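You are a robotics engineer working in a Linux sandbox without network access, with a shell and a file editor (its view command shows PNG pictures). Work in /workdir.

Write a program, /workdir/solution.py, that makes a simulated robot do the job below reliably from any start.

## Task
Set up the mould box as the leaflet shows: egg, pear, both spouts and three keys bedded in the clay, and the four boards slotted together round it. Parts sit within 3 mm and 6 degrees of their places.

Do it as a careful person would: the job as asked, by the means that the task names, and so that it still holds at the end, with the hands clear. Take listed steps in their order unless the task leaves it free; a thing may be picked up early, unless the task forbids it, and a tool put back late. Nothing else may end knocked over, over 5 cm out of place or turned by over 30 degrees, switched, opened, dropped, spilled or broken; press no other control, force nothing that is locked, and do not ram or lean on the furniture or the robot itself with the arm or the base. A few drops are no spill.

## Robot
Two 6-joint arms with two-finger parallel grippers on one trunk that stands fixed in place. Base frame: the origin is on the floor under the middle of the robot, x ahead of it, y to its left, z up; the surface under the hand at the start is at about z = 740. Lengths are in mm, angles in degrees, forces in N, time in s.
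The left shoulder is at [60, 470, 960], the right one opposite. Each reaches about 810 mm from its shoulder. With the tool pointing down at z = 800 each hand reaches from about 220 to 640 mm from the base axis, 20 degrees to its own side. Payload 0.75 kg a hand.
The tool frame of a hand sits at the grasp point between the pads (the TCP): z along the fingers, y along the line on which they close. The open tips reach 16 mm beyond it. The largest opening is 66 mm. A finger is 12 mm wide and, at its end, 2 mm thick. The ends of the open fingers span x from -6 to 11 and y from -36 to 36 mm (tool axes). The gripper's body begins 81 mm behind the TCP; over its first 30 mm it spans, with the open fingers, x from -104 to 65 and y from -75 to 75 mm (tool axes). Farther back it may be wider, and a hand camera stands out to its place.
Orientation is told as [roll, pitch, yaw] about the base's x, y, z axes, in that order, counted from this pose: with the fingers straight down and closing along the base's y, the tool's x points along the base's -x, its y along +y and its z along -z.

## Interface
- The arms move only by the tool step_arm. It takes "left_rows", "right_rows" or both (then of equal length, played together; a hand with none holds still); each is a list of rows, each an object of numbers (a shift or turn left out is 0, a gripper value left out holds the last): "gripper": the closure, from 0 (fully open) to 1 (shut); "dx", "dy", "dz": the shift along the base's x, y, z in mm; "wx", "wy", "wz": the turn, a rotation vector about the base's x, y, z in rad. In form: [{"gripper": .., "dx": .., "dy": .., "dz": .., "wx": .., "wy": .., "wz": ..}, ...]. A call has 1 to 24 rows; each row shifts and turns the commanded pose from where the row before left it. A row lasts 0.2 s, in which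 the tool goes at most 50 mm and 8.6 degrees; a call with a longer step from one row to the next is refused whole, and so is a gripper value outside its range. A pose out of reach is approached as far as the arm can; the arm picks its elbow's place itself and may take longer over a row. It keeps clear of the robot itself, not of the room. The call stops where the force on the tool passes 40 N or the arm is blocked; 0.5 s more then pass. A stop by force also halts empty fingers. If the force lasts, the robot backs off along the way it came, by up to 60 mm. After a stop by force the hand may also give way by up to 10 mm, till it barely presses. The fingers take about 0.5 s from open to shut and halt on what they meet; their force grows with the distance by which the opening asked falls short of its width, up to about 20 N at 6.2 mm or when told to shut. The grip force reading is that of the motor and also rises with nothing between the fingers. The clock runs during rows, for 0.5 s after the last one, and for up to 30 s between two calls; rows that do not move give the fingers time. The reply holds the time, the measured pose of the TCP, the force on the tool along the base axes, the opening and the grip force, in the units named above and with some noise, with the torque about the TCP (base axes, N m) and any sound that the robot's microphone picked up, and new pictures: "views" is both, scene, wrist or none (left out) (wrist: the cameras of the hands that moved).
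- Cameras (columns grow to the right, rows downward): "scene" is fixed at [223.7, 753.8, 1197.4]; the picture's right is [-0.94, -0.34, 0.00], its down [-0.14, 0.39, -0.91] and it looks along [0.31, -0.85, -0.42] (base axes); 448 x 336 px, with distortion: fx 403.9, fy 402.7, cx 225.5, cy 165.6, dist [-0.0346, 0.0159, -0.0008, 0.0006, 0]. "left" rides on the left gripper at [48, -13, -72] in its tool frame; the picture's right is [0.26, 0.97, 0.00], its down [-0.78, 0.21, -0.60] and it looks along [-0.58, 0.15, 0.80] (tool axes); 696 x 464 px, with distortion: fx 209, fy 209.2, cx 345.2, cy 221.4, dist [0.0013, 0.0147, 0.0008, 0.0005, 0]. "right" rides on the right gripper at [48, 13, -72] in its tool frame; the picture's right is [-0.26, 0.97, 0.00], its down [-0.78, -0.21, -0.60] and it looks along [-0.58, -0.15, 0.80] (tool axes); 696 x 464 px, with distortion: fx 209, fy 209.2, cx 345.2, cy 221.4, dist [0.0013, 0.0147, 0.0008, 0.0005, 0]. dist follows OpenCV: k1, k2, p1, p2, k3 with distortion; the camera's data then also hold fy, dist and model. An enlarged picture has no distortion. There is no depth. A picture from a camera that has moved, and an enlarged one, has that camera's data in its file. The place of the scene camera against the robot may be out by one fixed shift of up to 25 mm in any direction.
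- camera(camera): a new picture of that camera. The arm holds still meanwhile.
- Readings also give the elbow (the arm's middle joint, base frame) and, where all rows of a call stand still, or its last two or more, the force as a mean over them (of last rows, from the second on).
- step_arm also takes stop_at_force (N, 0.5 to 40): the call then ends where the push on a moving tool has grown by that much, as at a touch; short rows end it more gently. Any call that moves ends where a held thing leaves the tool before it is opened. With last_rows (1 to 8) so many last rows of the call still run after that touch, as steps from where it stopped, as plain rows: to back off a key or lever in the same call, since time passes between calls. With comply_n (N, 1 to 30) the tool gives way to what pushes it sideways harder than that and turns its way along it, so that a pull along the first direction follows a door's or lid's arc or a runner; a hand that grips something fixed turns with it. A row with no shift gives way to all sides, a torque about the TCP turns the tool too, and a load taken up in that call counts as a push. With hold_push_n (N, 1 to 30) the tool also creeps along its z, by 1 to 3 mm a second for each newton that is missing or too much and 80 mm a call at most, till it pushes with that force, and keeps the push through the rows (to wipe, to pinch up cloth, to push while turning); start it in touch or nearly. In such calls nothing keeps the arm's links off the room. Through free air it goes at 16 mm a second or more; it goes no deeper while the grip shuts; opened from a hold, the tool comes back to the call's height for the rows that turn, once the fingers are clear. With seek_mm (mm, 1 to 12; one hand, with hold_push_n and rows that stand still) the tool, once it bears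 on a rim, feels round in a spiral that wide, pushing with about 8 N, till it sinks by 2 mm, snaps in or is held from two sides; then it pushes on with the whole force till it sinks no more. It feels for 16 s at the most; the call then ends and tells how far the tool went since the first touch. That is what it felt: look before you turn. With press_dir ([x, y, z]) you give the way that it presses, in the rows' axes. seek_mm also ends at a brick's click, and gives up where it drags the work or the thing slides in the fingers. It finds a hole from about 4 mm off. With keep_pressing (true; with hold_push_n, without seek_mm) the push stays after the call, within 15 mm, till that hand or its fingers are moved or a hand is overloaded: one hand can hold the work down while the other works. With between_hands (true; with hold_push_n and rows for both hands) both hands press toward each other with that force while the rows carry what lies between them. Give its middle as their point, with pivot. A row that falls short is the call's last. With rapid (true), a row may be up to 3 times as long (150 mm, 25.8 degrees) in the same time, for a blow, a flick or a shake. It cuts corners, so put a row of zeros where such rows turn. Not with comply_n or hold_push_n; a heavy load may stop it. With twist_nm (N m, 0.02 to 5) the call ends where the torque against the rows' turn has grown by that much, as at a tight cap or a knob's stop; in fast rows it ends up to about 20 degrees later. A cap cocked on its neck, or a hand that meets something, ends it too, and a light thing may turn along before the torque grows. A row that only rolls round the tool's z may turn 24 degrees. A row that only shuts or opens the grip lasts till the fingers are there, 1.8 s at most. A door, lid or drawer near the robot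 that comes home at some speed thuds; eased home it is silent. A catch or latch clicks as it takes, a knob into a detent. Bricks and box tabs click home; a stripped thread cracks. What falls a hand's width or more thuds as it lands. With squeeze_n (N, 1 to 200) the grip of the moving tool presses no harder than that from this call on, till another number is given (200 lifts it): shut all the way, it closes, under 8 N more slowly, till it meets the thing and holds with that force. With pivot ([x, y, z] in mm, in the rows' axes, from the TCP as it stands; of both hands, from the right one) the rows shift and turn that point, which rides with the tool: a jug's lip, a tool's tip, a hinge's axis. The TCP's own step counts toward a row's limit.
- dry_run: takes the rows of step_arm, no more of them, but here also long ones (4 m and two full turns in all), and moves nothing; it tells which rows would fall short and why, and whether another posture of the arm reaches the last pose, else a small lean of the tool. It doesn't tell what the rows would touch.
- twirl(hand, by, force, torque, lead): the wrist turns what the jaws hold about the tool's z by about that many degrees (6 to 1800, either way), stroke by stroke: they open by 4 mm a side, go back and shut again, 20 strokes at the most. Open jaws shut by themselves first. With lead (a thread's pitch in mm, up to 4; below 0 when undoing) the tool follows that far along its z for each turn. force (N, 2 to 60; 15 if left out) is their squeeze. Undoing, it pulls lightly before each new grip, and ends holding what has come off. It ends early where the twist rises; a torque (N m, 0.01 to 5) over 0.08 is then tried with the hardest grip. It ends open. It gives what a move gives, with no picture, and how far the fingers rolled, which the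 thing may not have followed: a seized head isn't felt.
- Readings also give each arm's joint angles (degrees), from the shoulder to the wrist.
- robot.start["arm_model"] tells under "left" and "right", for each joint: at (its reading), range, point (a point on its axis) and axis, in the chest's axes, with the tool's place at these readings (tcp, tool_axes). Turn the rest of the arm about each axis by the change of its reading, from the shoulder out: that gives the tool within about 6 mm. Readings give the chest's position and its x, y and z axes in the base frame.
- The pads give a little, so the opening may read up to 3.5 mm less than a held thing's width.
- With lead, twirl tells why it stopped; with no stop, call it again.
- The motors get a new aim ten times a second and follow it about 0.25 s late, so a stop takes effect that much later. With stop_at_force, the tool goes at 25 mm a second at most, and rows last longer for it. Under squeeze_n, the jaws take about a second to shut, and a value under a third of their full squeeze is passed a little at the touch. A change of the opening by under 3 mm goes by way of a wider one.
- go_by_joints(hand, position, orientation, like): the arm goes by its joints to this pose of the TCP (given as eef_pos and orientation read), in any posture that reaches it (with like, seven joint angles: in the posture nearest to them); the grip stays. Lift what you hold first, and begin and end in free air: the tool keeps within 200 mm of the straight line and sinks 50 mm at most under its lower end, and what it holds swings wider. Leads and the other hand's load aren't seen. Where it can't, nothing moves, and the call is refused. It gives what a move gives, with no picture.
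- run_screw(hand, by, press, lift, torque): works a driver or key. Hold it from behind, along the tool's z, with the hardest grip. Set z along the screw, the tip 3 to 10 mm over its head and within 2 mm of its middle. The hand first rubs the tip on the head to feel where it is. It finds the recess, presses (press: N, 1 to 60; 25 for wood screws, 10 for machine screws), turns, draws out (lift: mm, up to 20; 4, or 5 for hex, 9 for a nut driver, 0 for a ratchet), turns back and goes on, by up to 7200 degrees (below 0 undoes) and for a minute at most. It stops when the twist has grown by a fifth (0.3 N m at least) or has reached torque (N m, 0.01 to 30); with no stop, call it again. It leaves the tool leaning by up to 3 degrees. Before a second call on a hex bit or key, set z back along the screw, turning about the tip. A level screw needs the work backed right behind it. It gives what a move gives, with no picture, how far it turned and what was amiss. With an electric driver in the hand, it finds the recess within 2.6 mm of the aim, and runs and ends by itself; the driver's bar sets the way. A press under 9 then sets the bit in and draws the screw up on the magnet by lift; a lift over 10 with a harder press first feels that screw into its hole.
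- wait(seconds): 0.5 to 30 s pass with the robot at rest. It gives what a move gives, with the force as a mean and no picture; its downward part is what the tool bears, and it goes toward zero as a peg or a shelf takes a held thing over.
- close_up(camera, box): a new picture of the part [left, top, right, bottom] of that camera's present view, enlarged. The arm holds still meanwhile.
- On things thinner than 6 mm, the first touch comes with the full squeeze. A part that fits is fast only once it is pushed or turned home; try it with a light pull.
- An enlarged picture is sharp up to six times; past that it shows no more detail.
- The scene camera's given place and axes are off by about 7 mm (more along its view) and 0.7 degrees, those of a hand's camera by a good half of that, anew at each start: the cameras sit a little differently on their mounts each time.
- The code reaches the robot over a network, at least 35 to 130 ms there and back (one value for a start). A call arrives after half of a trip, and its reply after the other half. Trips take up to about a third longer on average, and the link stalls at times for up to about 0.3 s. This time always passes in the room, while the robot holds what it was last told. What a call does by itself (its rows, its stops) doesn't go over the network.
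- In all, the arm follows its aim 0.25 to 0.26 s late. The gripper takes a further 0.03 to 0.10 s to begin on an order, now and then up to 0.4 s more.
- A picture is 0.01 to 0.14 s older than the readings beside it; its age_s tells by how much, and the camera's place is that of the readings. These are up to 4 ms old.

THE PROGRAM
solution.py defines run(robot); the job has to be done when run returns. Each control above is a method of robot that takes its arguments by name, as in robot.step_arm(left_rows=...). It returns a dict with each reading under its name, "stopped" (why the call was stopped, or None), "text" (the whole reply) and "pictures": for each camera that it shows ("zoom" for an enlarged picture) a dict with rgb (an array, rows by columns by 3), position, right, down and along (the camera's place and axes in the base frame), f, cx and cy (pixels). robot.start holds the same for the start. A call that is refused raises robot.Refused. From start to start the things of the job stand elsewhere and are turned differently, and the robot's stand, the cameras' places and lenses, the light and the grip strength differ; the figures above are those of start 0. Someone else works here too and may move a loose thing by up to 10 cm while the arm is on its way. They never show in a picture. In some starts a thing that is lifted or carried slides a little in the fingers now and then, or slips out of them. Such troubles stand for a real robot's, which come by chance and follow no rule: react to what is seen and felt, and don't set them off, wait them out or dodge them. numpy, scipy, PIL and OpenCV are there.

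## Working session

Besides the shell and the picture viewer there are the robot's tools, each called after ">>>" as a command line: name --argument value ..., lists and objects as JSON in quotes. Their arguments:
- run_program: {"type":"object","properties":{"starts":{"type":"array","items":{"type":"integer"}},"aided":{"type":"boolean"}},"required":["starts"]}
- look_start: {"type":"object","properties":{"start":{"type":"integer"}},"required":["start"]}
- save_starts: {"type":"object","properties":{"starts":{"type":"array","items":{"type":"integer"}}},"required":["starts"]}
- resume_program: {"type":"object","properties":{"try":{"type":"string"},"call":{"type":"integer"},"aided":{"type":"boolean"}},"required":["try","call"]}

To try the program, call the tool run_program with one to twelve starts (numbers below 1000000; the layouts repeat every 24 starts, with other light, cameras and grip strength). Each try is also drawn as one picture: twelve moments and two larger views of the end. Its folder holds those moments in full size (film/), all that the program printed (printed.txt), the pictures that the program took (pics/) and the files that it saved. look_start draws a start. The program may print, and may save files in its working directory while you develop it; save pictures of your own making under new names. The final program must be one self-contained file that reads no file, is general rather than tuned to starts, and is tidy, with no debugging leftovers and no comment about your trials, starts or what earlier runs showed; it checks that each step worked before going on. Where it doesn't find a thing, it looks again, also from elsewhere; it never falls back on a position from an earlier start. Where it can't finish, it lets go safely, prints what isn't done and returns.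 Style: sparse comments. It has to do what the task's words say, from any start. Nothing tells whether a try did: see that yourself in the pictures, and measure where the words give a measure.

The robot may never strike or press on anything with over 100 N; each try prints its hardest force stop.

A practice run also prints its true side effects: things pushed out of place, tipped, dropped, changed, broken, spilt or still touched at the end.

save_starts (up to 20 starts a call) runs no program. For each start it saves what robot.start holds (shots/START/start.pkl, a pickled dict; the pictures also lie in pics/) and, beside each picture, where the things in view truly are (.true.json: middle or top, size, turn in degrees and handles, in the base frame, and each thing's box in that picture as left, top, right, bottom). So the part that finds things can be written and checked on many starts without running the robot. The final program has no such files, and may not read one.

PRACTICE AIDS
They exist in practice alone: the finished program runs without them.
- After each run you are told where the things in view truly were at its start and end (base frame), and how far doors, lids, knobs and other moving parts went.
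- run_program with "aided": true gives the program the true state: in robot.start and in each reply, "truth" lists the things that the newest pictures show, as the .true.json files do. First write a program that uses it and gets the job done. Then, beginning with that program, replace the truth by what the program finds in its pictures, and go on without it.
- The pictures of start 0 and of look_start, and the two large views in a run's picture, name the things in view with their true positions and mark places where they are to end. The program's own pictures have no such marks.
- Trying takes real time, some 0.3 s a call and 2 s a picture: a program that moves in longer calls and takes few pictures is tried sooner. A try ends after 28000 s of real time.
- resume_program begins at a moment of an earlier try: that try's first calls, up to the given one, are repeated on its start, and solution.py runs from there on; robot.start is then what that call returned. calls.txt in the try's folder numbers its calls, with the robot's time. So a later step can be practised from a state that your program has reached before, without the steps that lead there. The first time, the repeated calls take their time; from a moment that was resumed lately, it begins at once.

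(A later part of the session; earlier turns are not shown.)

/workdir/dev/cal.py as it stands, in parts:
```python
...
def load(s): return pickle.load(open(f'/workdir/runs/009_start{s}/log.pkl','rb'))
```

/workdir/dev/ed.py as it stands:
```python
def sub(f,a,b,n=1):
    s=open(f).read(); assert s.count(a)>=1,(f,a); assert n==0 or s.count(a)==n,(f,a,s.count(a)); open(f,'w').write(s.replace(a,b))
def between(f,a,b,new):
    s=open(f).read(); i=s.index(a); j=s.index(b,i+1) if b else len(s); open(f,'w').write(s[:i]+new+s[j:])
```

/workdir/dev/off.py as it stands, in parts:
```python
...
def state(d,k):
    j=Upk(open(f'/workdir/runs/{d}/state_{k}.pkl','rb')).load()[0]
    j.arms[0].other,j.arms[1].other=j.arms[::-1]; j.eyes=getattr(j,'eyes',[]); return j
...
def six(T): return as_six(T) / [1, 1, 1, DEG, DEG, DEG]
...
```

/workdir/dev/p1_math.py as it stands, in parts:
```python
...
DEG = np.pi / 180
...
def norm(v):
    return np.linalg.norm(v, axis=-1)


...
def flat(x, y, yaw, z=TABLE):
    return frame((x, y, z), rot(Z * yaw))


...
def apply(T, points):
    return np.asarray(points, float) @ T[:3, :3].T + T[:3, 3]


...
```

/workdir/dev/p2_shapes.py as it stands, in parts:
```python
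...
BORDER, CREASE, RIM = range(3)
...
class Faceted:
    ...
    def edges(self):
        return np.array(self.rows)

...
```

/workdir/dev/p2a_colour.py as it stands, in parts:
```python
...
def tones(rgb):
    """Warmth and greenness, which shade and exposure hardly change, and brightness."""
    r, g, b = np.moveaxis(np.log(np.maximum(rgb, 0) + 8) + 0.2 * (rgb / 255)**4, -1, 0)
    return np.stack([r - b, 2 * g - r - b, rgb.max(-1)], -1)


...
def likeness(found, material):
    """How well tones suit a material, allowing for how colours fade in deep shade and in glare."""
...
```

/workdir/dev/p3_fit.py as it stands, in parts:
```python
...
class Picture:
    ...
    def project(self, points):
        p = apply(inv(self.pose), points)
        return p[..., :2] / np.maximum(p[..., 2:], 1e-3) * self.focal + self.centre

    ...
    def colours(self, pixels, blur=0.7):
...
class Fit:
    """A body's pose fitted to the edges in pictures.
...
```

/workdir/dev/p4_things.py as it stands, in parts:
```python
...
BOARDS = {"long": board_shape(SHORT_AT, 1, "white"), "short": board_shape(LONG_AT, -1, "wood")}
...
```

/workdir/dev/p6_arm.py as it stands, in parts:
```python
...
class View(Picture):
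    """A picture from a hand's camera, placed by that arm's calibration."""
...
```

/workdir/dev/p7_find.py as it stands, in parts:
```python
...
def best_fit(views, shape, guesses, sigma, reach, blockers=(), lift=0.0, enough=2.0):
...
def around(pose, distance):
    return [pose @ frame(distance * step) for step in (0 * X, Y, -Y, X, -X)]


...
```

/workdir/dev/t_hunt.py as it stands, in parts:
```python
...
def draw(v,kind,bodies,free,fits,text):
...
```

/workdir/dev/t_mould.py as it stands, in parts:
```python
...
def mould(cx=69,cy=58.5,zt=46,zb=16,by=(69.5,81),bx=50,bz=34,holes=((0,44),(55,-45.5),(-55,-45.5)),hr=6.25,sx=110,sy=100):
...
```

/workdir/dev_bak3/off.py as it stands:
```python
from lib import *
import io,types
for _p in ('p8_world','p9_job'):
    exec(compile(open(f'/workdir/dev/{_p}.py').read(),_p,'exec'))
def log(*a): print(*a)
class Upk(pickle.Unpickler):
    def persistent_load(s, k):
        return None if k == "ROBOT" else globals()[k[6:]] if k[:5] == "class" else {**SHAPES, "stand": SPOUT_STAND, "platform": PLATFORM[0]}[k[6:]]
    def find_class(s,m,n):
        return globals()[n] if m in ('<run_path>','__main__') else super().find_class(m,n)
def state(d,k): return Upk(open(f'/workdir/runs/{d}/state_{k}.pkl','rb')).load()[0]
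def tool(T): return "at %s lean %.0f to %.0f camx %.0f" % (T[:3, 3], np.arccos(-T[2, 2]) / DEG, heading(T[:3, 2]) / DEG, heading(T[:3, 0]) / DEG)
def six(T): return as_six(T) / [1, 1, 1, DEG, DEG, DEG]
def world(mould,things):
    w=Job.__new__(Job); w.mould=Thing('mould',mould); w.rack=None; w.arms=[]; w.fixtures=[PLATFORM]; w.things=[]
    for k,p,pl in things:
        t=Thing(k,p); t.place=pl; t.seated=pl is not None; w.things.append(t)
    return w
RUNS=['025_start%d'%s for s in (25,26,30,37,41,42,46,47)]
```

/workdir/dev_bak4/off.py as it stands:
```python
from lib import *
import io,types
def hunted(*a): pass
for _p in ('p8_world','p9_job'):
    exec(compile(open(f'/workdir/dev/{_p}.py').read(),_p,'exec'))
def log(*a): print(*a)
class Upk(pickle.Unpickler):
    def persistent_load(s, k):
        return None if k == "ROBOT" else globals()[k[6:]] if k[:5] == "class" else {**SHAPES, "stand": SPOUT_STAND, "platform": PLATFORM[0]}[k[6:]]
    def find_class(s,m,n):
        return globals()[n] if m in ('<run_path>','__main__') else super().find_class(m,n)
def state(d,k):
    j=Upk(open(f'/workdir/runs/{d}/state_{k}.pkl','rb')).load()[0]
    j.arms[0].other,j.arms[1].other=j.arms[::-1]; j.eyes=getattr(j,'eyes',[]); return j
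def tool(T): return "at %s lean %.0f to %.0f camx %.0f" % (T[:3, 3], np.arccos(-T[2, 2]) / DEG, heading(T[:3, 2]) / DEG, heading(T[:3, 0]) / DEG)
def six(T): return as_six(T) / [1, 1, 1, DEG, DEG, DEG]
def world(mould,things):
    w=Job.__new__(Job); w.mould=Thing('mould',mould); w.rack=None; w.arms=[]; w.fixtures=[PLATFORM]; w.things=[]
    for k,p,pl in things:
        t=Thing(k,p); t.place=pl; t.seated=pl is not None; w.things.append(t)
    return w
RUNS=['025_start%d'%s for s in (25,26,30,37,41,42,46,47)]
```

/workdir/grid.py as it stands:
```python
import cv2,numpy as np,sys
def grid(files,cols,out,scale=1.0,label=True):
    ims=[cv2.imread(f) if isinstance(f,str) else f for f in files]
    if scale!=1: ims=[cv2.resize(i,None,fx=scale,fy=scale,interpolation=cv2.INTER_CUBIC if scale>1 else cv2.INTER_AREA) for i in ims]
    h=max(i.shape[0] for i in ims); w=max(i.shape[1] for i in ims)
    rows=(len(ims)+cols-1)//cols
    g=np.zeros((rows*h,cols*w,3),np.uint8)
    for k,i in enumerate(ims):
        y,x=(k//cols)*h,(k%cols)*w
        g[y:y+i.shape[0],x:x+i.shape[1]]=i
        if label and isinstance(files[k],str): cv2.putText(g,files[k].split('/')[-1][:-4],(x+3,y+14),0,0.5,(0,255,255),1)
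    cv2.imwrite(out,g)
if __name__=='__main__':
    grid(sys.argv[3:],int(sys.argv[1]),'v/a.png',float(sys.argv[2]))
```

View /workdir/v/a.png

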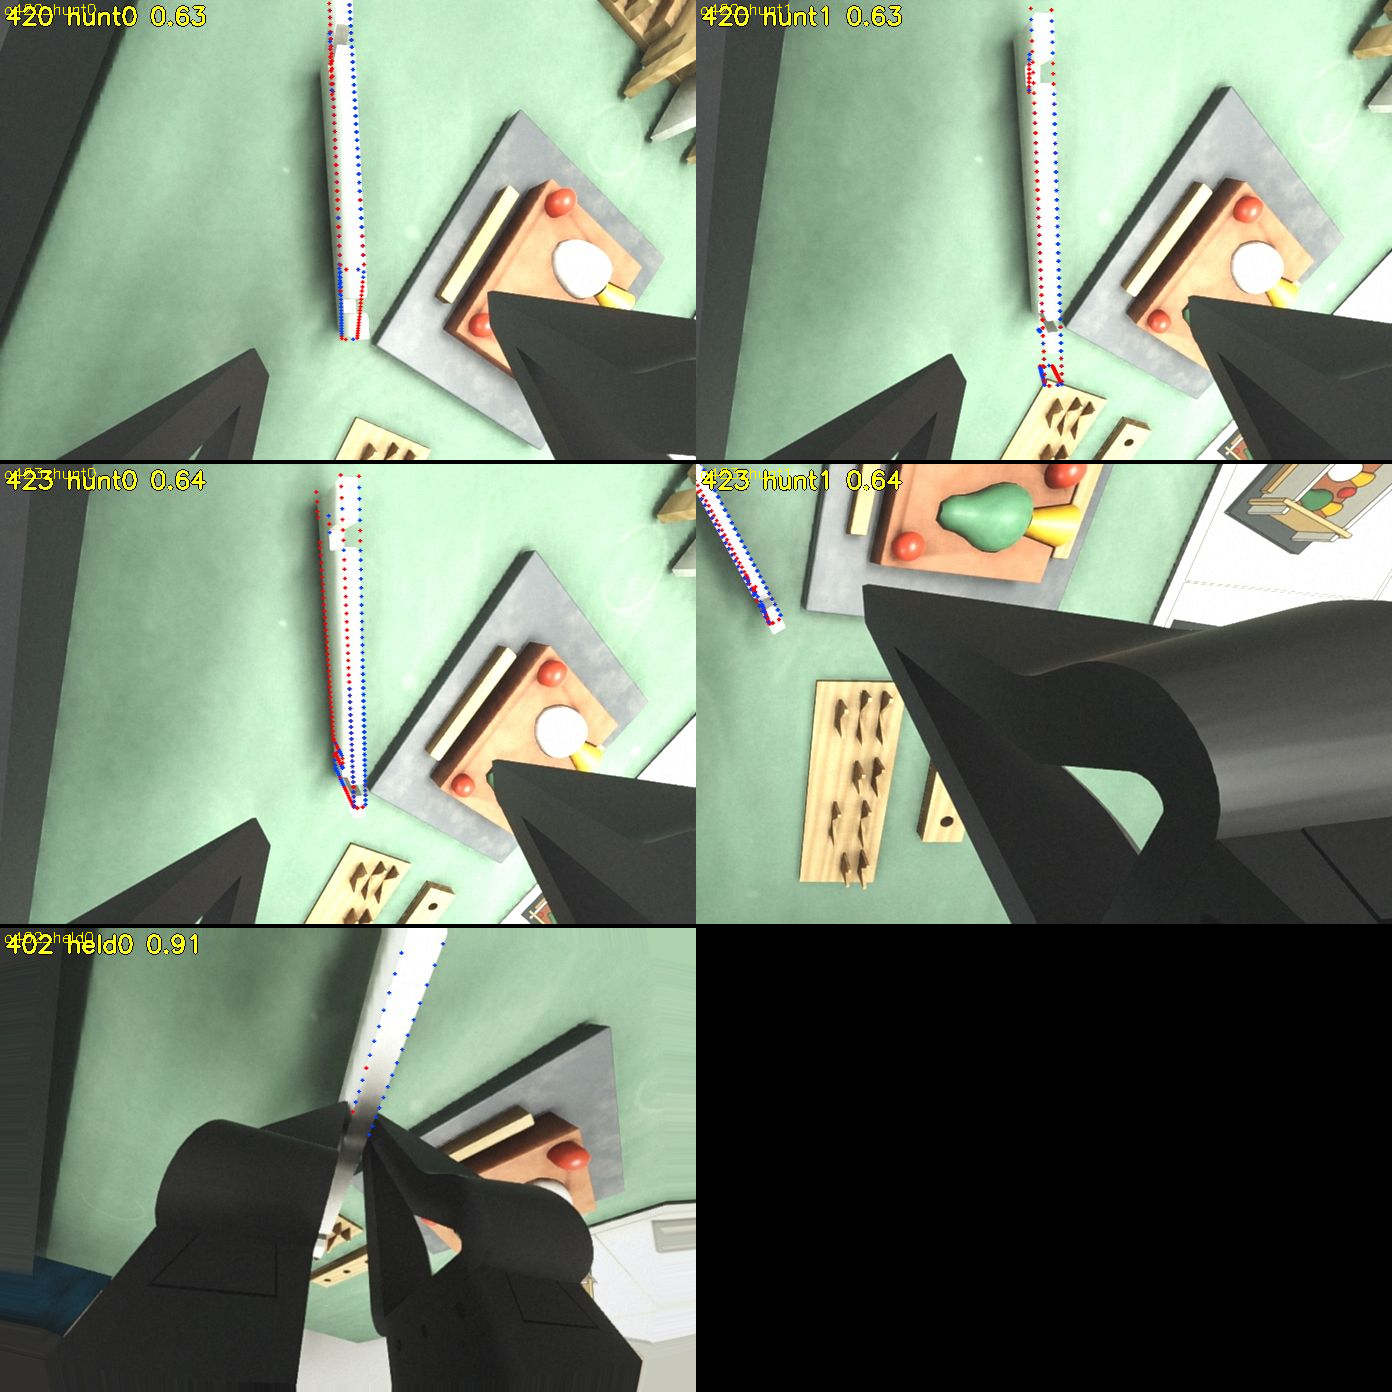

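```bash
cd /workdir; sed -n 408,418p runs/031_start35/calls.txt | cut -c1-200; ls runs/031_start35/pics | grep -E "right.png|left.png" | tr '\n' ' ' | cut -c1-2000; cat dev/lib.py; cat dev/p3_fit.py
```

```text
408 728.4 s step_arm
409 729.9 s step_arm
410 735.6 s step_arm
411 736.4 s step_arm
412 741.4 s step_arm
413 741.5 s camera
414 744.5 s step_arm
415 745.3 s go_by_joints
416 745.4 s camera
417 747.1 s close_up
418 749.3 s step_arm
000_left.png 000_right.png 004_left.png 009_right.png 014_left.png 016_left.png 019_left.png 021_left.png 023_left.png 028_right.png 030_right.png 033_right.png 035_right.png 037_right.png 041_left.png 044_right.png 046_left.png 065_right.png 068_right.png 108_left.png 120_left.png 138_right.png 152_right.png 193_left.png 200_left.png 209_left.png 227_left.png 246_right.png 250_right.png 258_right.png 262_right.png 281_right.png 313_right.png 321_right.png 329_right.png 344_right.png 353_right.png 361_right.png 369_right.png 375_right.png 383_right.png 391_right.png 407_right.png 415_right.png 424_right.png 428_right.png 440_left.png 446_left.png 449_left.png 460_right.png 463_right.png 466_right.png 470_right.png 473_right.png 477_left.png 479_right.png 481_left.png 483_right.png 485_left.png 487_right.png 489_left.png 492_right.png 494_right.png 497_right.png 500_right.png 503_right.png 507_right.png 510_right.png 513_right.png 516_right.png 522_left.png 525_right.png 528_left.png 531_right.png 534_left.png 536_right.png 539_right.png 542_right.png 545_right.png 548_right.png 551_right.png 554_right.png 557_right.png 561_right.png 568_left.png 570_right.png 572_left.png 574_right.png 576_left.png 578_right.png 580_left.png 582_right.png 585_right.png 588_right.png 591_right.png 594_right.png 597_right.png 600_right.png 603_right.png 607_right.png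 612_left.png 615_right.png 618_left.png 621_right.png 624_left.png 626_right.png 629_right.png 632_right.png 635_right.png 638_right.png 641_right.png 644_right.png 647_right.png 651_right.png 
import sys,pickle,os,time; sys.path+=['/workdir','/workdir/dev']
for _p in ('p1_math','p2a_colour','p2_shapes','p3_fit','p4_things','p5_plan','p6_arm','p7_find'):
    exec(compile(open(f'/workdir/dev/{_p}.py').read(),_p,'exec'))
from grid import grid
from cal import *
np.set_printoptions(precision=2,suppress=True,linewidth=170)
def camT(p): return frame(p['position'],np.c_[p['right'],p['down'],p['along']])
def pic(p,cast=None):
    T=camT(p); u,_,v=np.linalg.svd(T[:3,:3]); T[:3,:3]=u@v
    return Picture(p,T,colour_cast(p['rgb']) if cast is None else cast)
def draw(P,fits,im=None,s=1):
    im=P.rgb[...,::-1].clip(0,255).astype('u1').copy() if im is None else im
    if s!=1: im=cv2.resize(im,None,fx=s,fy=s,interpolation=cv2.INTER_CUBIC)
    for f in fits:
        if not hasattr(f,'detail'): continue
        pts,good=f.detail[:2]
        for uv,g in zip(P.project(pts),good):
            cv2.circle(im,(int(((uv[0]+.5)*s-.5)*4),int(((uv[1]+.5)*s-.5)*4)),5,(255,60,0) if g>.2 else (0,0,255),-1,cv2.LINE_AA,2)
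    return im
def rectify(P,T,z,ext,s):
    a,b=np.meshgrid(np.arange(ext[0],ext[1],1/s),np.arange(ext[3],ext[2],-1/s))
    uv=P.project(apply(T,np.stack([a,b,0*a+z],-1))).astype('f4')
    return cv2.remap(P.rgb,uv,None,cv2.INTER_CUBIC),P.inside(uv)
import glob
def survey():
    out=[]
    for d in sorted(glob.glob('/workdir/runs/014_start*')):
        s=int(d.split('start')[1]); L=pickle.load(open(d+'/log.pkl','rb')); out+=[(s,)+e for e in L[1:]]
    return out
def kept(*dirs):
    for d in dirs:
        for what,kind,n,vs,pose,mould,things in pickle.load(open(f'/workdir/runs/{d}/kept.pkl','rb')):
            views=[]
            for png,focal,centre,P,cast,gap,tool,arms in vs:
                v=Picture(dict(rgb=cv2.imdecode(png,1),f=focal[0],fy=focal[1],cx=centre[0],cy=centre[1]),P,cast)
                v.tool=tool; v.gap=gap
                v.blockers=[(fingers(gap),tool)] if gap is not None else [(s,T) for T,g in arms for s in (fingers(g),HOUSING_SHAPE)]
                views.append(v)
            yield d,what,kind,n,views,pose,mould,things


# ---------------------------------------------------------- picture fitting

class Picture:
    """An undistorted picture, with its camera's frame in the room."""

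    def __init__(self, data, pose, cast):
        rgb = np.ascontiguousarray(data["rgb"], np.uint8)
        self.focal = np.array([data["f"], data.get("fy", data["f"])], float)
        self.centre = np.array([data["cx"], data["cy"]], float)
        if data.get("dist") is not None:
            K = np.array([[self.focal[0], 0, self.centre[0]], [0, self.focal[1], self.centre[1]], [0, 0, 1]])
            maps = cv2.initUndistortRectifyMap(K, np.array(data["dist"], float), None, K, rgb.shape[1::-1], cv2.CV_32FC1)
            rgb = cv2.remap(rgb, *maps, cv2.INTER_CUBIC, borderMode=cv2.BORDER_REPLICATE)
        self.rgb, self.pose, self.size = rgb.astype(np.float32), pose, np.array(rgb.shape[1::-1])
        self.cast, self.blurred, self.blockers = cast, {}, []

    @property
    def eye(self):
        return self.pose[:3, 3]

    def project(self, points):
        p = apply(inv(self.pose), points)
        return p[..., :2] / np.maximum(p[..., 2:], 1e-3) * self.focal + self.centre

    def rays(self, pixels):
        xy = (np.asarray(pixels, float) - self.centre) / self.focal
        return unit(np.concatenate([xy, np.ones_like(xy[..., :1])], -1)) @ self.pose[:3, :3].T

    def on_level(self, pixels, z):
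        rays = self.rays(pixels)
        return self.eye + rays * ((z - self.eye[2]) / np.minimum(rays[..., 2], -1e-3))[..., None]

    def inside(self, pixels, margin=2):
        return ((pixels >= margin) & (pixels < self.size - margin)).all(-1)

    def colours(self, pixels, blur=0.7):
        blur = round(blur * 2) / 2 if blur > 1 else 0.7
        if blur not in self.blurred:
            self.blurred[blur] = cv2.GaussianBlur(self.rgb, (0, 0), blur)
        pixels = np.clip(pixels, -1e4, 1e4).astype(np.float32)
        grid = pixels if pixels.ndim == 3 else pixels[:, None]
        found = cv2.remap(self.blurred[blur], grid, None, cv2.INTER_LINEAR, borderMode=cv2.BORDER_REPLICATE)
        return found.reshape(pixels.shape[:-1] + (3,))

    def likeness(self, pixels, material):
        return likeness(tones(self.colours(pixels)) - self.cast, material)

    def tones(self):
        return tones(cv2.GaussianBlur(self.rgb, (0, 0), 1.0)) - self.cast


def hidden(eye, points, bodies, grow=0.0):
    """Which points lie behind one of these (shape, pose) bodies."""
    covered = np.zeros(len(points), bool)
    for shape, pose in bodies:
        back = inv(pose)
        start, rays = apply(back, eye), (points - eye) @ back[:3, :3].T
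        for planes in shape.pieces:
            gap = -(planes[:, :3] @ start + planes[:, 3] - grow)
            rate = rays @ planes[:, :3].T
            t = gap / np.where(abs(rate) < 1e-9, 1e-9, rate)
            enter, leave = np.where(rate < 0, t, 0).max(1), np.where(rate >= 0, t, 1).min(1)
            covered |= enter < leave
    return covered


class Edges:
    """A body's visible outline points, each with the picture's best edges across it."""

    SPAN, KEEP = 16, 4

    def __init__(self, picture, shape, pose, reach, blockers):
        points, normals, material, kind, length = shape.outline(apply(inv(pose), picture.eye))
        points, normals = apply(pose, points), normals @ pose[:3, :3].T
        pixels = picture.project(points)
        keep = picture.inside(pixels, 4) & (apply(inv(picture.pose), points)[:, 2] > 15)
        keep &= ~hidden(picture.eye, points, [(shape, pose)], -0.35)
        keep &= ~hidden(picture.eye, points - 1.2 * unit(points - picture.eye), [*blockers, *picture.blockers], 0.4)
        self.points, self.normals, self.length = points[keep], normals[keep], length[keep]
        self.material, self.kind, self.count = material[keep], kind[keep], int(keep.sum())
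        if self.count >= 6:
            self.search(picture, reach)

    def search(self, picture, reach):
        self.pixel = 0.5 / norm(picture.project(self.points + 0.5 * self.normals) - picture.project(self.points))
        self.step = np.maximum(self.pixel * 0.8, reach / (self.SPAN - 4))
        offsets = np.arange(-self.SPAN, self.SPAN + 1) * self.step[:, None]
        line = self.points[:, None] + offsets[..., None] * self.normals[:, None]
        side = np.cross(self.normals, unit(self.points - picture.eye))[:, None] * self.step[:, None, None]
        blur = 0.45 * float(np.median(self.step / self.pixel))
        colours = sum(picture.colours(picture.project(line + k * side), blur) for k in (-1, 0, 1)) / 3
        match, found = np.zeros(colours.shape[:2]), tones(colours) - picture.cast
        level = colours[:, 1:-1].mean(-1)
        rise = np.hypot(norm(colours[:, 2:] - colours[:, :-2]) / (level + 50),
                        0.6 * norm(found[:, 2:, :2] - found[:, :-2, :2]) * level / (level + 20))
        for index in np.unique(self.material):
            match[self.material == index] = likeness(found[self.material == index], MATERIALS[index])
        before, here, after = rise[:, 1:-3], rise[:, 2:-2], rise[:, 3:-1]
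        inner, outer = match[:, :-6], match[:, 6:]
        darker = colours[:, :-6].sum(-1) < colours[:, 6:].sum(-1)
        kind = self.kind[:, None]
        border = inner / (inner + 0.1) * (1 - 0.85 * outer / np.maximum(inner, outer))
        fitting = np.where(kind == BORDER, border,
                           np.where(kind == CREASE, 0.6 * np.sqrt(inner * outer), outer * np.where(darker, 1, 0.3)))
        score = here**2 / (here**2 + 0.06**2) * fitting * ((here > before) & (here >= after))
        score *= picture.inside(picture.project(line[:, 3:-3]))
        where = offsets[:, 3:-3] + self.step[:, None] * np.clip(
            0.5 * (before - after) / np.minimum(before - 2 * here + after, -1e-6), -0.5, 0.5)
        best = np.argsort(-score, 1)[:, :self.KEEP]
        self.score, self.offset = np.take_along_axis(score, best, 1), np.take_along_axis(where, best, 1)


class Fit:
    """A body's pose fitted to the edges in pictures.

    The guess is taken as right within sigma (three shifts, three turns) in the frame `about`."""

    def __init__(self, pictures, shape, guess, sigma, reach, blockers=(), about=None):
        about = guess if about is None else about
        sigma = np.array(sigma, float)
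        self.pose, self.support, self.seen, self.shift = guess, 0.0, 0.0, np.zeros(6)
        self.covariance, self.stress = np.diag(sigma**2), guess[:3, :3] @ shape.stress
        first = True
        for reach in [reach * 0.4**k for k in range(5) if reach * 0.4**k > 2] + [1.5]:
            found = [e for e in (Edges(p, shape, self.pose, reach, blockers) for p in pictures) if e.count >= 6]
            if not found:
                self.support = self.seen = 0.0
                return
            self.solve(found, about @ nudge(self.shift), sigma, reach, first)
            self.pose, first = about @ nudge(self.shift) @ inv(about) @ guess, False

    def solve(self, found, about, sigma, reach, first):
        points, normals, length, pixel, score, offset = (np.concatenate([getattr(e, name) for e in found])
                                                         for name in ("points", "normals", "length", "pixel", "score", "offset"))
        normals = normals @ about[:3, :3]
        J = np.c_[normals, np.cross(apply(inv(about), points), normals)]
        floor = np.hypot(0.7 * pixel, 0.2)
        weight = np.minimum(length / np.maximum(6 * pixel, 3), 1)
        steps = np.zeros((1, 6))
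        if first and reach > 4:
            steps = np.r_[steps, np.random.default_rng(0).normal(size=(23, 6)) * sigma]
            steps /= np.maximum(1, abs(steps @ J.T).mean(1) / (0.4 * reach))[:, None]
        for width in np.r_[np.geomspace(0.35, 0.07, 8), 0.07, 0.07] * reach:
            width = np.maximum(width, floor)
            miss = offset - (steps @ J.T)[..., None]
            near = score * np.exp(-0.5 * (miss / width[:, None])**2)
            total = near.sum(-1)
            trust = weight / width**2 / (total + 0.05)
            H = np.einsum("sn,ni,nj->sij", trust * total, J, J, optimize=True) + np.diag(sigma**-2)
            pull = (trust * (near * miss).sum(-1)) @ J - (steps + self.shift) / sigma**2
            steps = steps + np.linalg.solve(H, pull[..., None])[..., 0]
        merit = np.log(total + 0.1) @ weight - 0.5 * (((steps + self.shift) / sigma)**2).sum(1)
        best = merit.argmax()
        self.shift, self.covariance = self.shift + steps[best], np.linalg.inv(H[best])
        good = ((abs(miss[best]) < 2 * floor[:, None]) * score).max(1)
        self.seen = length.sum()
        self.support = np.average(np.minimum(good / 0.3, 1), weights=length * (1 + (normals @ (self.stress @ about[:3, :3]))**2))
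        self.detail = (points, good, np.take_along_axis(miss[best], near[best].argmax(1)[:, None], 1)[:, 0], found)
```

```bash
cd /workdir; sed -n 405,413p runs/031_start35/calls.txt; ls runs/031_start35/pics | awk '$1>="300" && $1<="345"' | grep png | tr '\n' ' '; python3 - <<'E'
import re
n=0
for l in open('/workdir/runs/031_start35/calls.txt'):
    p=l.split()
    if p[3] in('camera','close_up'): 
        n+=1
        if 385<int(p[0])<425: print(n,l.strip())
E
```

```text
405 723.8 s step_arm
406 725.4 s step_arm
407 726.4 s step_arm
408 728.4 s step_arm
409 729.9 s step_arm
410 735.6 s step_arm
411 736.4 s step_arm
412 741.4 s step_arm
413 741.5 s camera
305_zoom.png 311_zoom.png 313_right.png 314_zoom.png 315_zoom.png 321_right.png 322_zoom.png 323_zoom.png 329_right.png 330_zoom.png 331_zoom.png 336_zoom.png 342_zoom.png 344_right.png 132 386 682.8 s close_up
133 387 683.0 s close_up
134 388 683.2 s close_up
135 389 683.4 s close_up
136 390 683.6 s close_up
137 394 697.9 s camera
138 400 712.6 s camera
139 402 717.6 s camera
140 413 741.5 s camera
141 416 745.4 s camera
142 417 747.1 s close_up
143 419 749.4 s camera
144 420 752.0 s close_up
145 422 759.4 s camera
146 423 762.2 s close_up
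```

```bash
cd /workdir; cat > pics.py <<'E'
import sys,os
def pics(d):
    calls=[int(l.split()[0]) for l in open(f'/workdir/runs/{d}/calls.txt') if l.split()[3] in('camera','close_up')]
    fs=sorted(f for f in os.listdir(f'/workdir/runs/{d}/pics') if f.endswith('png') and not f.startswith('000'))
    assert len(fs)==len(calls),(len(fs),len(calls))
    return {c:f'/workdir/runs/{d}/pics/{f}' for c,f in zip(calls,fs)}
if __name__=='__main__':
    p=pics(sys.argv[1]); print(' '.join(p[int(c)] for c in sys.argv[2:]))
E
python3 pics.py 031_start35 413 && python3 grid.py 1 1.6 $(python3 pics.py 031_start35 413)
```

```text
/workdir/runs/031_start35/pics/460_right.png
```

View /workdir/v/a.png

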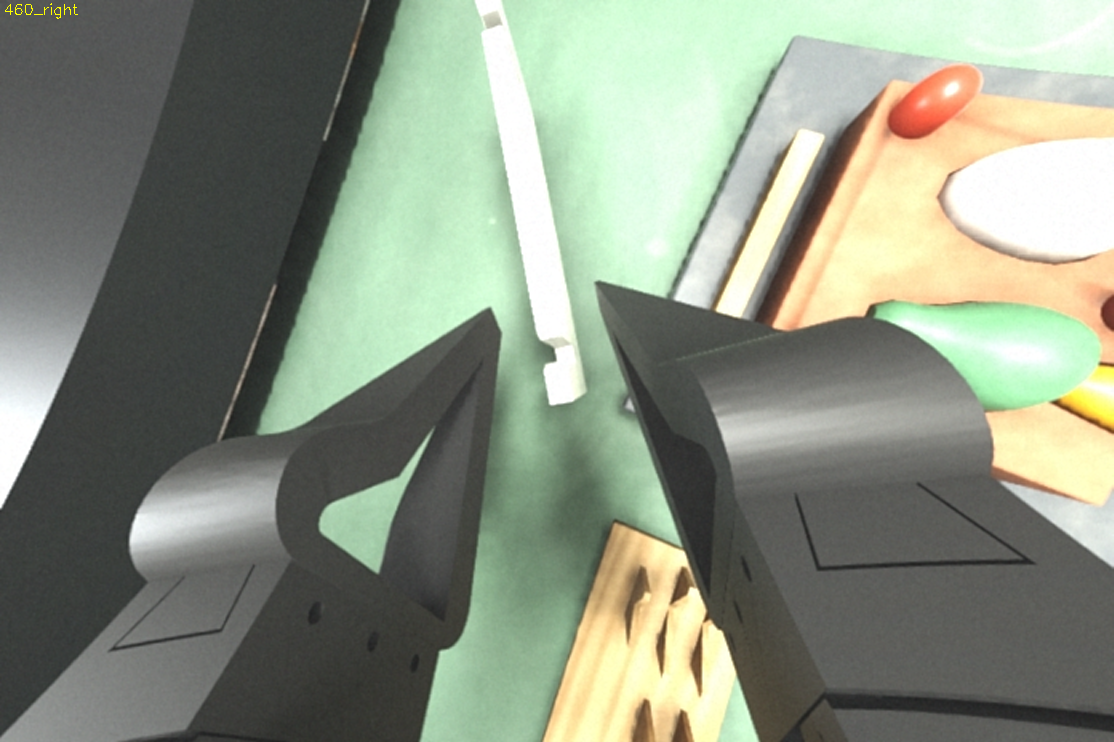

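```bash
cd /workdir; cat dev/p2a_colour.py; cat > dev/t_refit.py <<'E'
from off import *
import json
from pics import pics
def view_at(d,call,j):
    f=pics(d)[call]; data=json.load(open(f[:-3]+'json')); data['rgb']=cv2.imread(f)[...,::-1]
    M=[m for m in pickle.load(open(f'/workdir/runs/{d}/moves.pkl','rb')) if m[0]<=call]
    return f,data,M
if __name__=='__main__':
    d='031_start35'; j=state(d,7)
    f,data,M=view_at(d,413,j); print({k:v for k,v in data.items() if k!='rgb'})
    arm=j.arms[1]; arm.q=[m for m in M if m[1]=='right'][-1][3]; arm.gap=33
    v=View(arm,data); print(v.pose, arm.cast)
    guess=flat(326.7,-1.3,120*DEG,40)
    for g in around(guess,6)+around(guess,14)[1:]:
        fit=Fit([v],BOARDS['long'],g,[3,2,0.5,0.02,0.005,0.02],8,[j.mould.body]); print(fit.support,fit.seen,six(fit.pose))
    fit=best_fit([v],BOARDS['long'],around(guess,6)+around(guess,14)[1:],[3,2,0.5,0.02,0.005,0.02],8,[j.mould.body])
    im=draw(v,[fit],s=2)
    for p in v.project(apply(guess,BOARDS['long'].edges[:,:3])): cv2.circle(im,(int(p[0]*2),int(p[1]*2)),1,(0,255,255),-1)
    cv2.imwrite('/workdir/v/a.png',im[:600,300:1000])
    for px in ((325,120),(345,120),(305,120),(360,120)): print(px, v.rgb[px[1],px[0]], v.tones[px[1],px[0]], [ (m,float(likeness(v.tones[px[1],px[0]],m).round(2))) for m in ('white','table')])
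E
cd dev; python3 t_refit.py
```

```text
# ------------------------------------------------------------------ colours

# For warmth, greenness and brightness: from, to, and how softly the range ends.
COLOURS = {
    "clay": ((0.36, 0.85, 0.1), (-0.3, -0.02, 0.05), (30, 999, 12)),
    "wood": ((0.27, 0.72, 0.08), (0.02, 0.28, 0.05), (35, 999, 12)),
    "slate": ((-0.09, 0.09, 0.06), (-0.12, 0.07, 0.06), (45, 999, 15)),
    "white": ((-0.13, 0.17, 0.06), (-0.08, 0.15, 0.06), (85, 999, 20)),
    "red": ((0.6, 9, 0.15), (-9, -0.42, 0.08), (35, 999, 12)),
    "yellow": ((0.88, 9, 0.12), (0.32, 9, 0.08), (45, 999, 15)),
    "green": ((-0.18, 0.2, 0.1), (0.54, 9, 0.07), (22, 999, 10)),
    "table": ((-0.08, 0.1, 0.06), (0.22, 0.43, 0.05), (35, 999, 12)),
    "black": ((-0.2, 0.25, 0.1), (-0.2, 0.14, 0.08), (0, 85, 25)),
}
MATERIALS, NEUTRAL = list(COLOURS), ("slate", "white", "black")


def tones(rgb):
    """Warmth and greenness, which shade and exposure hardly change, and brightness."""
    r, g, b = np.moveaxis(np.log(np.maximum(rgb, 0) + 8) + 0.2 * (rgb / 255)**4, -1, 0)
    return np.stack([r - b, 2 * g - r - b, rgb.max(-1)], -1)


def colour_cast(rgb):
    """A camera's cast, from the green table top in its picture."""
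    found = tones(cv2.blur(np.float32(rgb), (5, 5))[::3, ::3].reshape(-1, 3))
    table = found[(found[:, 1] > 0.22) & (found[:, 1] < 0.5) & (abs(found[:, 0]) < 0.3) & (found[:, 2] > 70)]
    if len(table) < 300:
        return np.zeros(3)
    return np.array([np.median(table[:, 0]), 0.7 * (np.percentile(table[:, 1], 70) - 0.36), 0])


def likeness(found, material):
    """How well tones suit a material, allowing for how colours fade in deep shade and in glare."""
    low, high, soft = np.float32(COLOURS[material]).T
    if material == "yellow":
        found = found + np.clip((found[..., 2:] - 245) / 8, 0, 1) * np.float32([0.35, -0.03, 0])
    if material not in NEUTRAL:
        fading = np.minimum(1 + (42 / (found[..., 2:] + 1))**3, 3.5)
        found = np.concatenate([found[..., :2] * fading, found[..., 2:]], -1)
    return (1 + ((np.maximum(np.maximum(low - found, found - high), 0) / soft)**2).sum(-1))**-1.5
{'position': [398.4, -74.3, 950.7], 'right': [0.9537, 0.2677, -0.137], 'down': [0.25, -0.9591, -0.1331], 'along': [-0.167, 0.0927, -0.9816], 'f': 209.0, 'cx': 345.2, 'cy': 221.4, 'fy': 209.2, 'dist': [0.0013, 0.0147, 0.0008, 0.0005, 0], 'model': 'radial', 'age_s': 0.026}
[[  0.93   0.31  -0.18 388.81]
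 [  0.32  -0.95   0.02 -71.14]
 [ -0.17  -0.07  -0.98 948.49]
 [  0.     0.     0.     1.  ]] [-0.02  0.06  0.  ]
0.008413966062970882 451.9297567904946 [326.46  -1.56  40.    -0.04  -0.07 120.02]
0.008713403387745641 451.92461828236213 [321.51  -4.32  40.     0.     0.01 119.93]
0.005327221892778459 451.9283410264624 [331.87   1.68  40.    -0.    -0.01 119.99]
0.0061680072243999505 451.6650964212782 [323.39   3.72  40.    -0.04  -0.08 119.99]
0.007963396201560306 460.1639016076025 [329.36  -6.63  40.    -0.04  -0.07 120.03]
0.01821910857824725 451.91041778651726 [314.25  -8.31  40.    -0.02  -0.03 119.92]
0.003754257241041664 451.9265908595669 [338.74   5.75  40.    -0.01  -0.01 120.01]
0.008305540368372406 451.29335035995217 [319.42  10.68  40.    -0.04  -0.07 119.94]
0.009095833857891414 460.46979782151845 [333.45 -13.69  40.    -0.04  -0.07 120.03]
(325, 120) [253. 252. 253.] [  0.02  -0.06 254.01] [('white', 1.0), ('table', 0.01)]
(345, 120) [167. 202. 170.] [  0.01   0.36 202.32] [('white', 0.02), ('table', 1.0)]
(305, 120) [187. 226. 191.] [ -0.     0.42 227.57] [('white', 0.01), ('table', 1.0)]
(360, 120) [196. 237. 199.] [ -0.     0.45 237.37] [('white', 0.01), ('table', 0.74)]
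```

```bash
cd /workdir/dev; sed -i 's/120\*DEG,40)/120*DEG,TABLE+40)/' t_refit.py; python3 t_refit.py | tail -14
```

```text
 [  0.     0.     0.     1.  ]] [-0.02  0.06  0.  ]
0.46244454066660473 389.15906617728984 [327.72  -4.2  780.22  -0.15  -0.31 119.8 ]
0.45423503130667536 389.164741751849 [327.38  -4.38 780.19   0.22   0.24 119.8 ]
0.45775762678311543 388.97195622635127 [328.02  -4.1  780.24  -0.37  -0.8  119.76]
0.46118038414600926 389.14575542216596 [327.73  -4.2  780.19  -0.1   -0.36 119.79]
0.46097442060032345 389.0374231912686 [327.79  -4.24 780.26  -0.18  -0.36 119.79]
0.07890731129446332 528.0246507920283 [316.77  -4.02 779.95   0.08   0.15 119.76]
0.13527332127671746 377.0523378444733 [333.79   0.15 779.99  -0.97  -1.75 119.59]
0.3243368158554204 338.8649077495492 [320.01  10.35 780.09  -0.52  -1.03 119.5 ]
0.2967218784684472 421.5354747453023 [333.21 -14.01 779.92  -0.16  -0.12 119.82]
(325, 120) [253. 252. 253.] [  0.02  -0.06 254.01] [('white', 1.0), ('table', 0.01)]
(345, 120) [167. 202. 170.] [  0.01   0.36 202.32] [('white', 0.02), ('table', 1.0)]
(305, 120) [187. 226. 191.] [ -0.     0.42 227.57] [('white', 0.01), ('table', 1.0)]
(360, 120) [196. 237. 199.] [ -0.     0.45 237.37] [('white', 0.01), ('table', 0.74)]
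```

View /workdir/v/a.png

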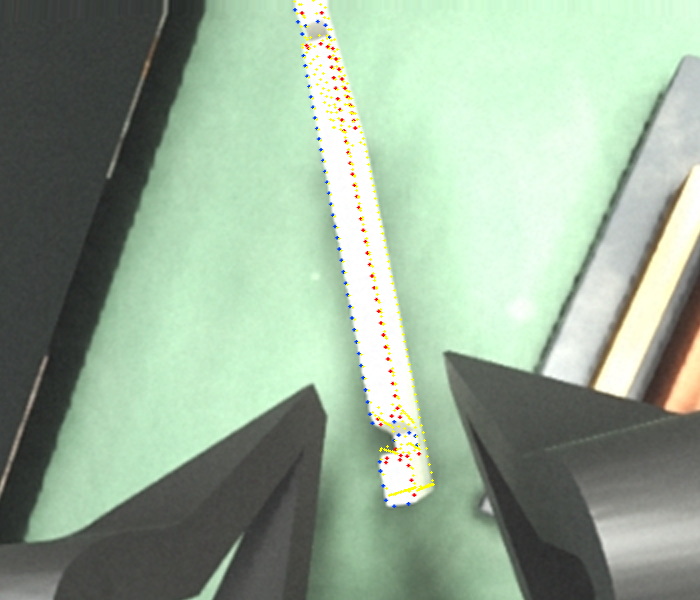

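```bash
cd /workdir/dev; cat p2_shapes.py
```

```text
# ------------------------------------------------------------------ shapes

BORDER, CREASE, RIM = range(3)


def corners(x, y, z):
    return np.array(list(itertools.product(x, y, z)), float)


def hull(points):
    """Outward planes of a convex piece."""
    planes = ConvexHull(points).equations
    return planes[np.unique(np.round(planes, 3) + 0.0, axis=0, return_index=True)[1]]


def depth_outside(planes, points):
    return (points @ planes[:, :-1].T + planes[:, -1]).max(-1)


def along_line(a, b, spacing):
    count = max(1, int(round(norm(b - a) / spacing)))
    return a + np.outer((np.arange(count) + 0.5) / count, b - a)


class Faceted:
    """A body known by its straight edges and the convex pieces that it is made of.

    Edges that face along `stress` count for more when a fit is judged."""

    stress = np.zeros(3)

    def __init__(self):
        self.rows, self.pieces, self.tips, self.material = [], [], [], None

    def edge(self, a, b, face, other, material, spacing=4.0, rim=False):
        a, b = np.array(a, float), np.array(b, float)
        for p in along_line(a, b, spacing):
            self.rows.append(np.r_[p, unit(b - a), face, other, MATERIALS.index(material), rim, spacing])

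    def piece(self, points):
        self.pieces.append(hull(points))
        self.tips += list(points)

    def prism(self, polygon, axes, low, high, material, spacing=4.0, skip=lambda p: False):
        """Edges of an anticlockwise polygon, drawn out along the third of the axes."""
        (u, v, w), self.material = axes, MATERIALS.index(material)
        ring = [a * u + b * v for a, b in polygon]
        sides = [unit(np.cross(b - a, np.cross(u, v))) for a, b in zip(ring, ring[1:] + ring[:1])]
        for i, (a, b) in enumerate(zip(ring, ring[1:] + ring[:1])):
            for level, cap in ((low, -w), (high, w)):
                if not skip((a + b) / 2 + level * w):
                    self.edge(a + level * w, b + level * w, cap, sides[i], material, spacing)
            if angle(sides[i - 1], sides[i]) > 20 * DEG:
                self.edge(a + low * w, a + high * w, sides[i - 1], sides[i], material, spacing)

    def convex(self, points, material, spacing=4.0):
        self.piece(points)
        planes = self.pieces[-1]
        on = abs(points @ planes[:, :3].T + planes[:, 3]) < 0.02
        for i, j in itertools.combinations(range(len(planes)), 2):
            ends = points[on[:, i] & on[:, j]]
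            if len(ends) == 2:
                self.edge(*ends, planes[i, :3], planes[j, :3], material, spacing)

    def hollow(self, path, level, material, spacing=3.0):
        """The rim of a hollow in a top face, running anticlockwise."""
        path = [np.r_[p, level] for p in path]
        for a, b in zip(path, path[1:]):
            self.edge(a, b, Z, unit(np.cross(Z, b - a)), material, spacing, rim=True)

    def edges(self):
        return np.array(self.rows)

    def size(self):
        return norm(np.array(self.tips)).max()

    def distance(self, points):
        return np.min([depth_outside(planes, points) for planes in self.pieces], 0)

    def outline(self, eye):
        e = self.edges
        points, view = e[:, :3], unit(e[:, :3] - eye)
        first, second = -(view * e[:, 6:9]).sum(1), -(view * e[:, 9:12]).sum(1)
        rim, across = e[:, 13] > 0, np.cross(e[:, 3:6], view)
        outward = np.where(rim[:, None], -e[:, 9:12], e[:, 6:9] + e[:, 9:12])
        kind = np.where(rim, RIM, np.where(np.minimum(first, second) > 0.04, CREASE, BORDER))
        keep = (np.where(rim, first, np.maximum(first, second)) > 0.1) & (norm(across) > 0.25)
        normals = unit(across) * np.sign((across * outward).sum(1))[:, None]
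        return points[keep], normals[keep], e[keep, 12].astype(int), kind[keep], (e[:, 14] * norm(across))[keep]


class Group:
    """Bodies, each a (shape, pose), that are fitted as one. A rim doesn't count where a body fills its hollow."""

    stress = np.zeros(3)

    def __init__(self, members):
        self.members = members
        self.pieces = [planes @ inv(pose) for shape, pose in members for planes in shape.pieces]

    def outline(self, eye):
        found = []
        for shape, pose in self.members:
            points, normals, *rest = shape.outline(apply(inv(pose), eye))
            found.append((apply(pose, points), normals @ pose[:3, :3].T, *rest))
        points, _, _, kind, _ = found = [np.concatenate(column) for column in zip(*found)]
        keep = kind != RIM
        keep[~keep] = np.all([shape.distance(apply(inv(pose), points[~keep])) > 5 for shape, pose in self.members[1:]], 0)
        return [column[keep] for column in found]


class Turned:
    """A body of revolution about z, from its profile of (z, radius) corners."""

    stress = np.zeros(3)

    def __init__(self, profile, material, cuts=()):
        self.profile, self.material = np.array(profile, float), MATERIALS.index(material)
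        steps = np.diff(self.profile, axis=0)
        slopes = np.arctan2(-steps[:, 1], steps[:, 0])
        path = []
        for i, slope in enumerate(slopes):
            path += [(*p, slope) for p in along_line(self.profile[i], self.profile[i + 1], 2.0)]
            if i + 1 < len(slopes) and slopes[i + 1] > slope + 0.3:
                path += [(*self.profile[i + 1], s) for s in np.linspace(slope, slopes[i + 1], 6)]
        z, r, slope = np.array(path).T[:, :, None]
        turn = np.linspace(0, 2 * np.pi, 41)
        self.points = np.stack([r * np.cos(turn), r * np.sin(turn), z + 0 * turn], -1)
        self.normals = np.stack([np.cos(slope) * np.cos(turn), np.cos(slope) * np.sin(turn), np.sin(slope) + 0 * turn], -1)
        ring = np.arange(12) * np.pi / 6
        rings = np.array([(r * np.cos(t), r * np.sin(t), z) for z, r in self.profile for t in ring])
        bounds = [-99, *cuts, 99]
        self.pieces = [hull(rings[(rings[:, 2] >= a) & (rings[:, 2] <= b)]) for a, b in zip(bounds, bounds[1:])]
        self.tips, self.size = rings, norm(rings).max()
        self.section = hull(np.r_[self.profile, self.profile * [1, -1]])

    def radius(self, z):
        return np.interp(z, *self.profile.T)

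    def distance(self, points):
        return depth_outside(self.section, np.stack([points[..., 2], norm(points[..., :2])], -1))

    def outline(self, eye):
        facing = (unit(self.points - eye) * self.normals).sum(-1)
        both = np.concatenate([self.points, self.normals], -1)
        found = []
        for a, b in ((np.s_[:-1, :-1], np.s_[1:, :-1]), (np.s_[:, :-1], np.s_[:, 1:])):
            crossing = facing[a] * facing[b] < 0
            t = (facing[a][crossing] / (facing[a] - facing[b])[crossing])[:, None]
            found.append(both[a][crossing] * (1 - t) + both[b][crossing] * t)
        found = np.concatenate(found)
        points, normals = found[:, :3], unit(found[:, 3:])
        crowd = (norm(points[:, None] - points) < 3).sum(1)
        return points, normals, np.full(len(points), self.material), np.full(len(points), BORDER), 6.0 / crowd
```

```bash
cd /workdir/dev; cp -r ../dev ../dev_bak5; cat > /tmp/e.py <<'E'
from ed import *
sub('p2_shapes.py',"keep = (np.where(rim, first, np.maximum(first, second)) > 0.1) & (norm(across) > 0.25)","keep = np.where(rim, first > 0.1, np.maximum(first, second) > 0.04) & (norm(across) > 0.25)")
sub('p3_fit.py',"""        kind = self.kind[:, None]
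""","""        kind = self.kind[:, None]
        self.length[(self.kind == CREASE) & (colours[:, self.SPAN].min(-1) > 245)] *= 0.1
""")
E
PYTHONPATH=. python3 /tmp/e.py; python3 t_refit.py | tail -14 | head -6; cat t_hunt.py
```

```text
 [  0.     0.     0.     1.  ]] [-0.02  0.06  0.  ]
0.7990207806042886 474.20942146751116 [327.84  -3.85 780.92   0.17  -0.73 119.55]
0.8027195624311174 471.3832910376357 [327.77  -3.75 780.89   0.14  -0.71 119.56]
0.8129144343127879 466.8538671983829 [327.72  -3.61 780.97   0.02  -0.66 119.57]
0.6901104828067803 456.0099269777959 [324.23   2.2  780.41  -0.1   -0.59 119.67]
0.8041062310955636 482.0526124431942 [327.94  -4.18 780.19  -0.08  -0.66 119.54]
from off import *
import sys,time
def views_of(vs):
    out=[]
    for png,focal,centre,pose,cast,gap,tl in vs:
        P=Picture({'rgb':cv2.imdecode(png,1),'f':focal[0],'fy':focal[1],'cx':centre[0],'cy':centre[1]},pose,cast)
        P.blockers=[(fingers(gap),tl)]; out.append(P)
    return out
def bodies_of(j,mould,rack,things):
    return [(MOULD,mould)]+([(RACK,rack)] if rack is not None else [])+[(SHAPES[k],p) for k,p,_ in things]+j.fixtures
def draw(v,kind,bodies,free,fits,text):
    im=v.rgb[...,::-1].clip(0,255).astype('u1').copy()
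    e=cv2.resize(evidence(v,SHAPES[kind],bodies,free)[0],im.shape[1::-1],interpolation=0)
    im[e>0.2]=im[e>0.2]*0.5+np.array([128,0,128]); im[e==0]//=2
    for f in fits:
        if f is not None and hasattr(f,'detail'):
            for uv,g in zip(v.project(f.detail[0]),f.detail[1]):
                if abs(uv).max()<3000: cv2.circle(im,(int(uv[0]),int(uv[1])),2,(255,60,0) if g>.2 else (0,0,255),-1)
    cv2.putText(im,text,(5,24),0,.8,(0,255,255),2); return im
if __name__=='__main__':
    ims=[]
    for arg in sys.argv[1:]:
        d,ns=arg.split(':'); j=state(d,'a'); H=pickle.load(open(f'/workdir/runs/{d}/hunts.pkl','rb'))
        for kind,n,vs,mould,rack,things,truth,mt,*_ in H:
            if ns and str(n) not in ns.split(','): continue
            V=views_of(vs); B=bodies_of(j,mould,rack,things); t=time.time()
            f=fit_fallen(V,kind,B,j.free)
            print(d,n,kind,len(V),f and (round(f.support,2),round(f.seen),f.pose[:3,3].round(1),f.pose[:3,1].round(2),f.pose[:3,2].round(2)),[(t['centre'],t['tilt']) for t in truth or []],round(time.time()-t,1))
            for i,v in enumerate(V[-2:]):
                name=f'/tmp/h_{len(ims):02d}.jpg'; cv2.imwrite(name,draw(v,kind,B,j.free,[f],f'{d[4:]} {n} {f.support if f else 0:.2f}')); ims.append(name)
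    os.system('cd /workdir; python3 grid.py 4 0.45 '+' '.join(ims))
```

```bash
cd /workdir/dev; python3 t_hunt.py 031_start35:420,423,426,449,491,595
```

```text
031_start35 420 long 2 (np.float64(0.62), 647, array([316.9,   1.3, 839.4]), array([0.88, 0.46, 0.14]), array([ 0.31, -0.31, -0.9 ])) [([332.0, 2.0, 780.0], 0), ([562.0, 292.0, 788.0], 0)] 4.1
031_start35 423 long 2 (np.float64(0.78), 658, array([328.9,  -3. , 781.5]), array([0.87, 0.49, 0.04]), array([-0.05,  0.01,  1.  ])) [([332.0, 2.0, 780.0], 0), ([562.0, 292.0, 788.0], 0)] 3.8
031_start35 426 long 2 (np.float64(0.57), 715, array([ 725.2, -112.1,  750.9]), array([-0.21, -0.04, -0.98]), array([ 0.97, -0.1 , -0.2 ])) [([332.0, 2.0, 780.0], 0), ([562.0, 292.0, 788.0], 0)] 3.7
031_start35 449 long 2 (np.float64(0.41), 1707, array([ 710.4, -104. ,  799.4]), array([ 0.85, -0.05, -0.52]), array([ 0.52, -0.03,  0.86])) [([332.0, 2.0, 780.0], 0), ([562.0, 292.0, 788.0], 0)] 4.0
031_start35 491 long 2 (np.float64(0.47), 1746, array([ 714.1, -117.3,  780. ]), array([-0.12,  0.05, -0.99]), array([ 0.99, -0.04, -0.12])) [([332.0, 2.0, 780.0], 0), ([562.0, 292.0, 788.0], 0)] 4.0
031_start35 595 long 2 (np.float64(0.4), 1582, array([ 724.9, -101.6,  745. ]), array([-0.37, -0.  , -0.93]), array([ 0.93, -0.08, -0.37])) [([332.0, 2.0, 780.0], 0), ([562.0, 292.0, 788.0], 0)] 3.5
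```

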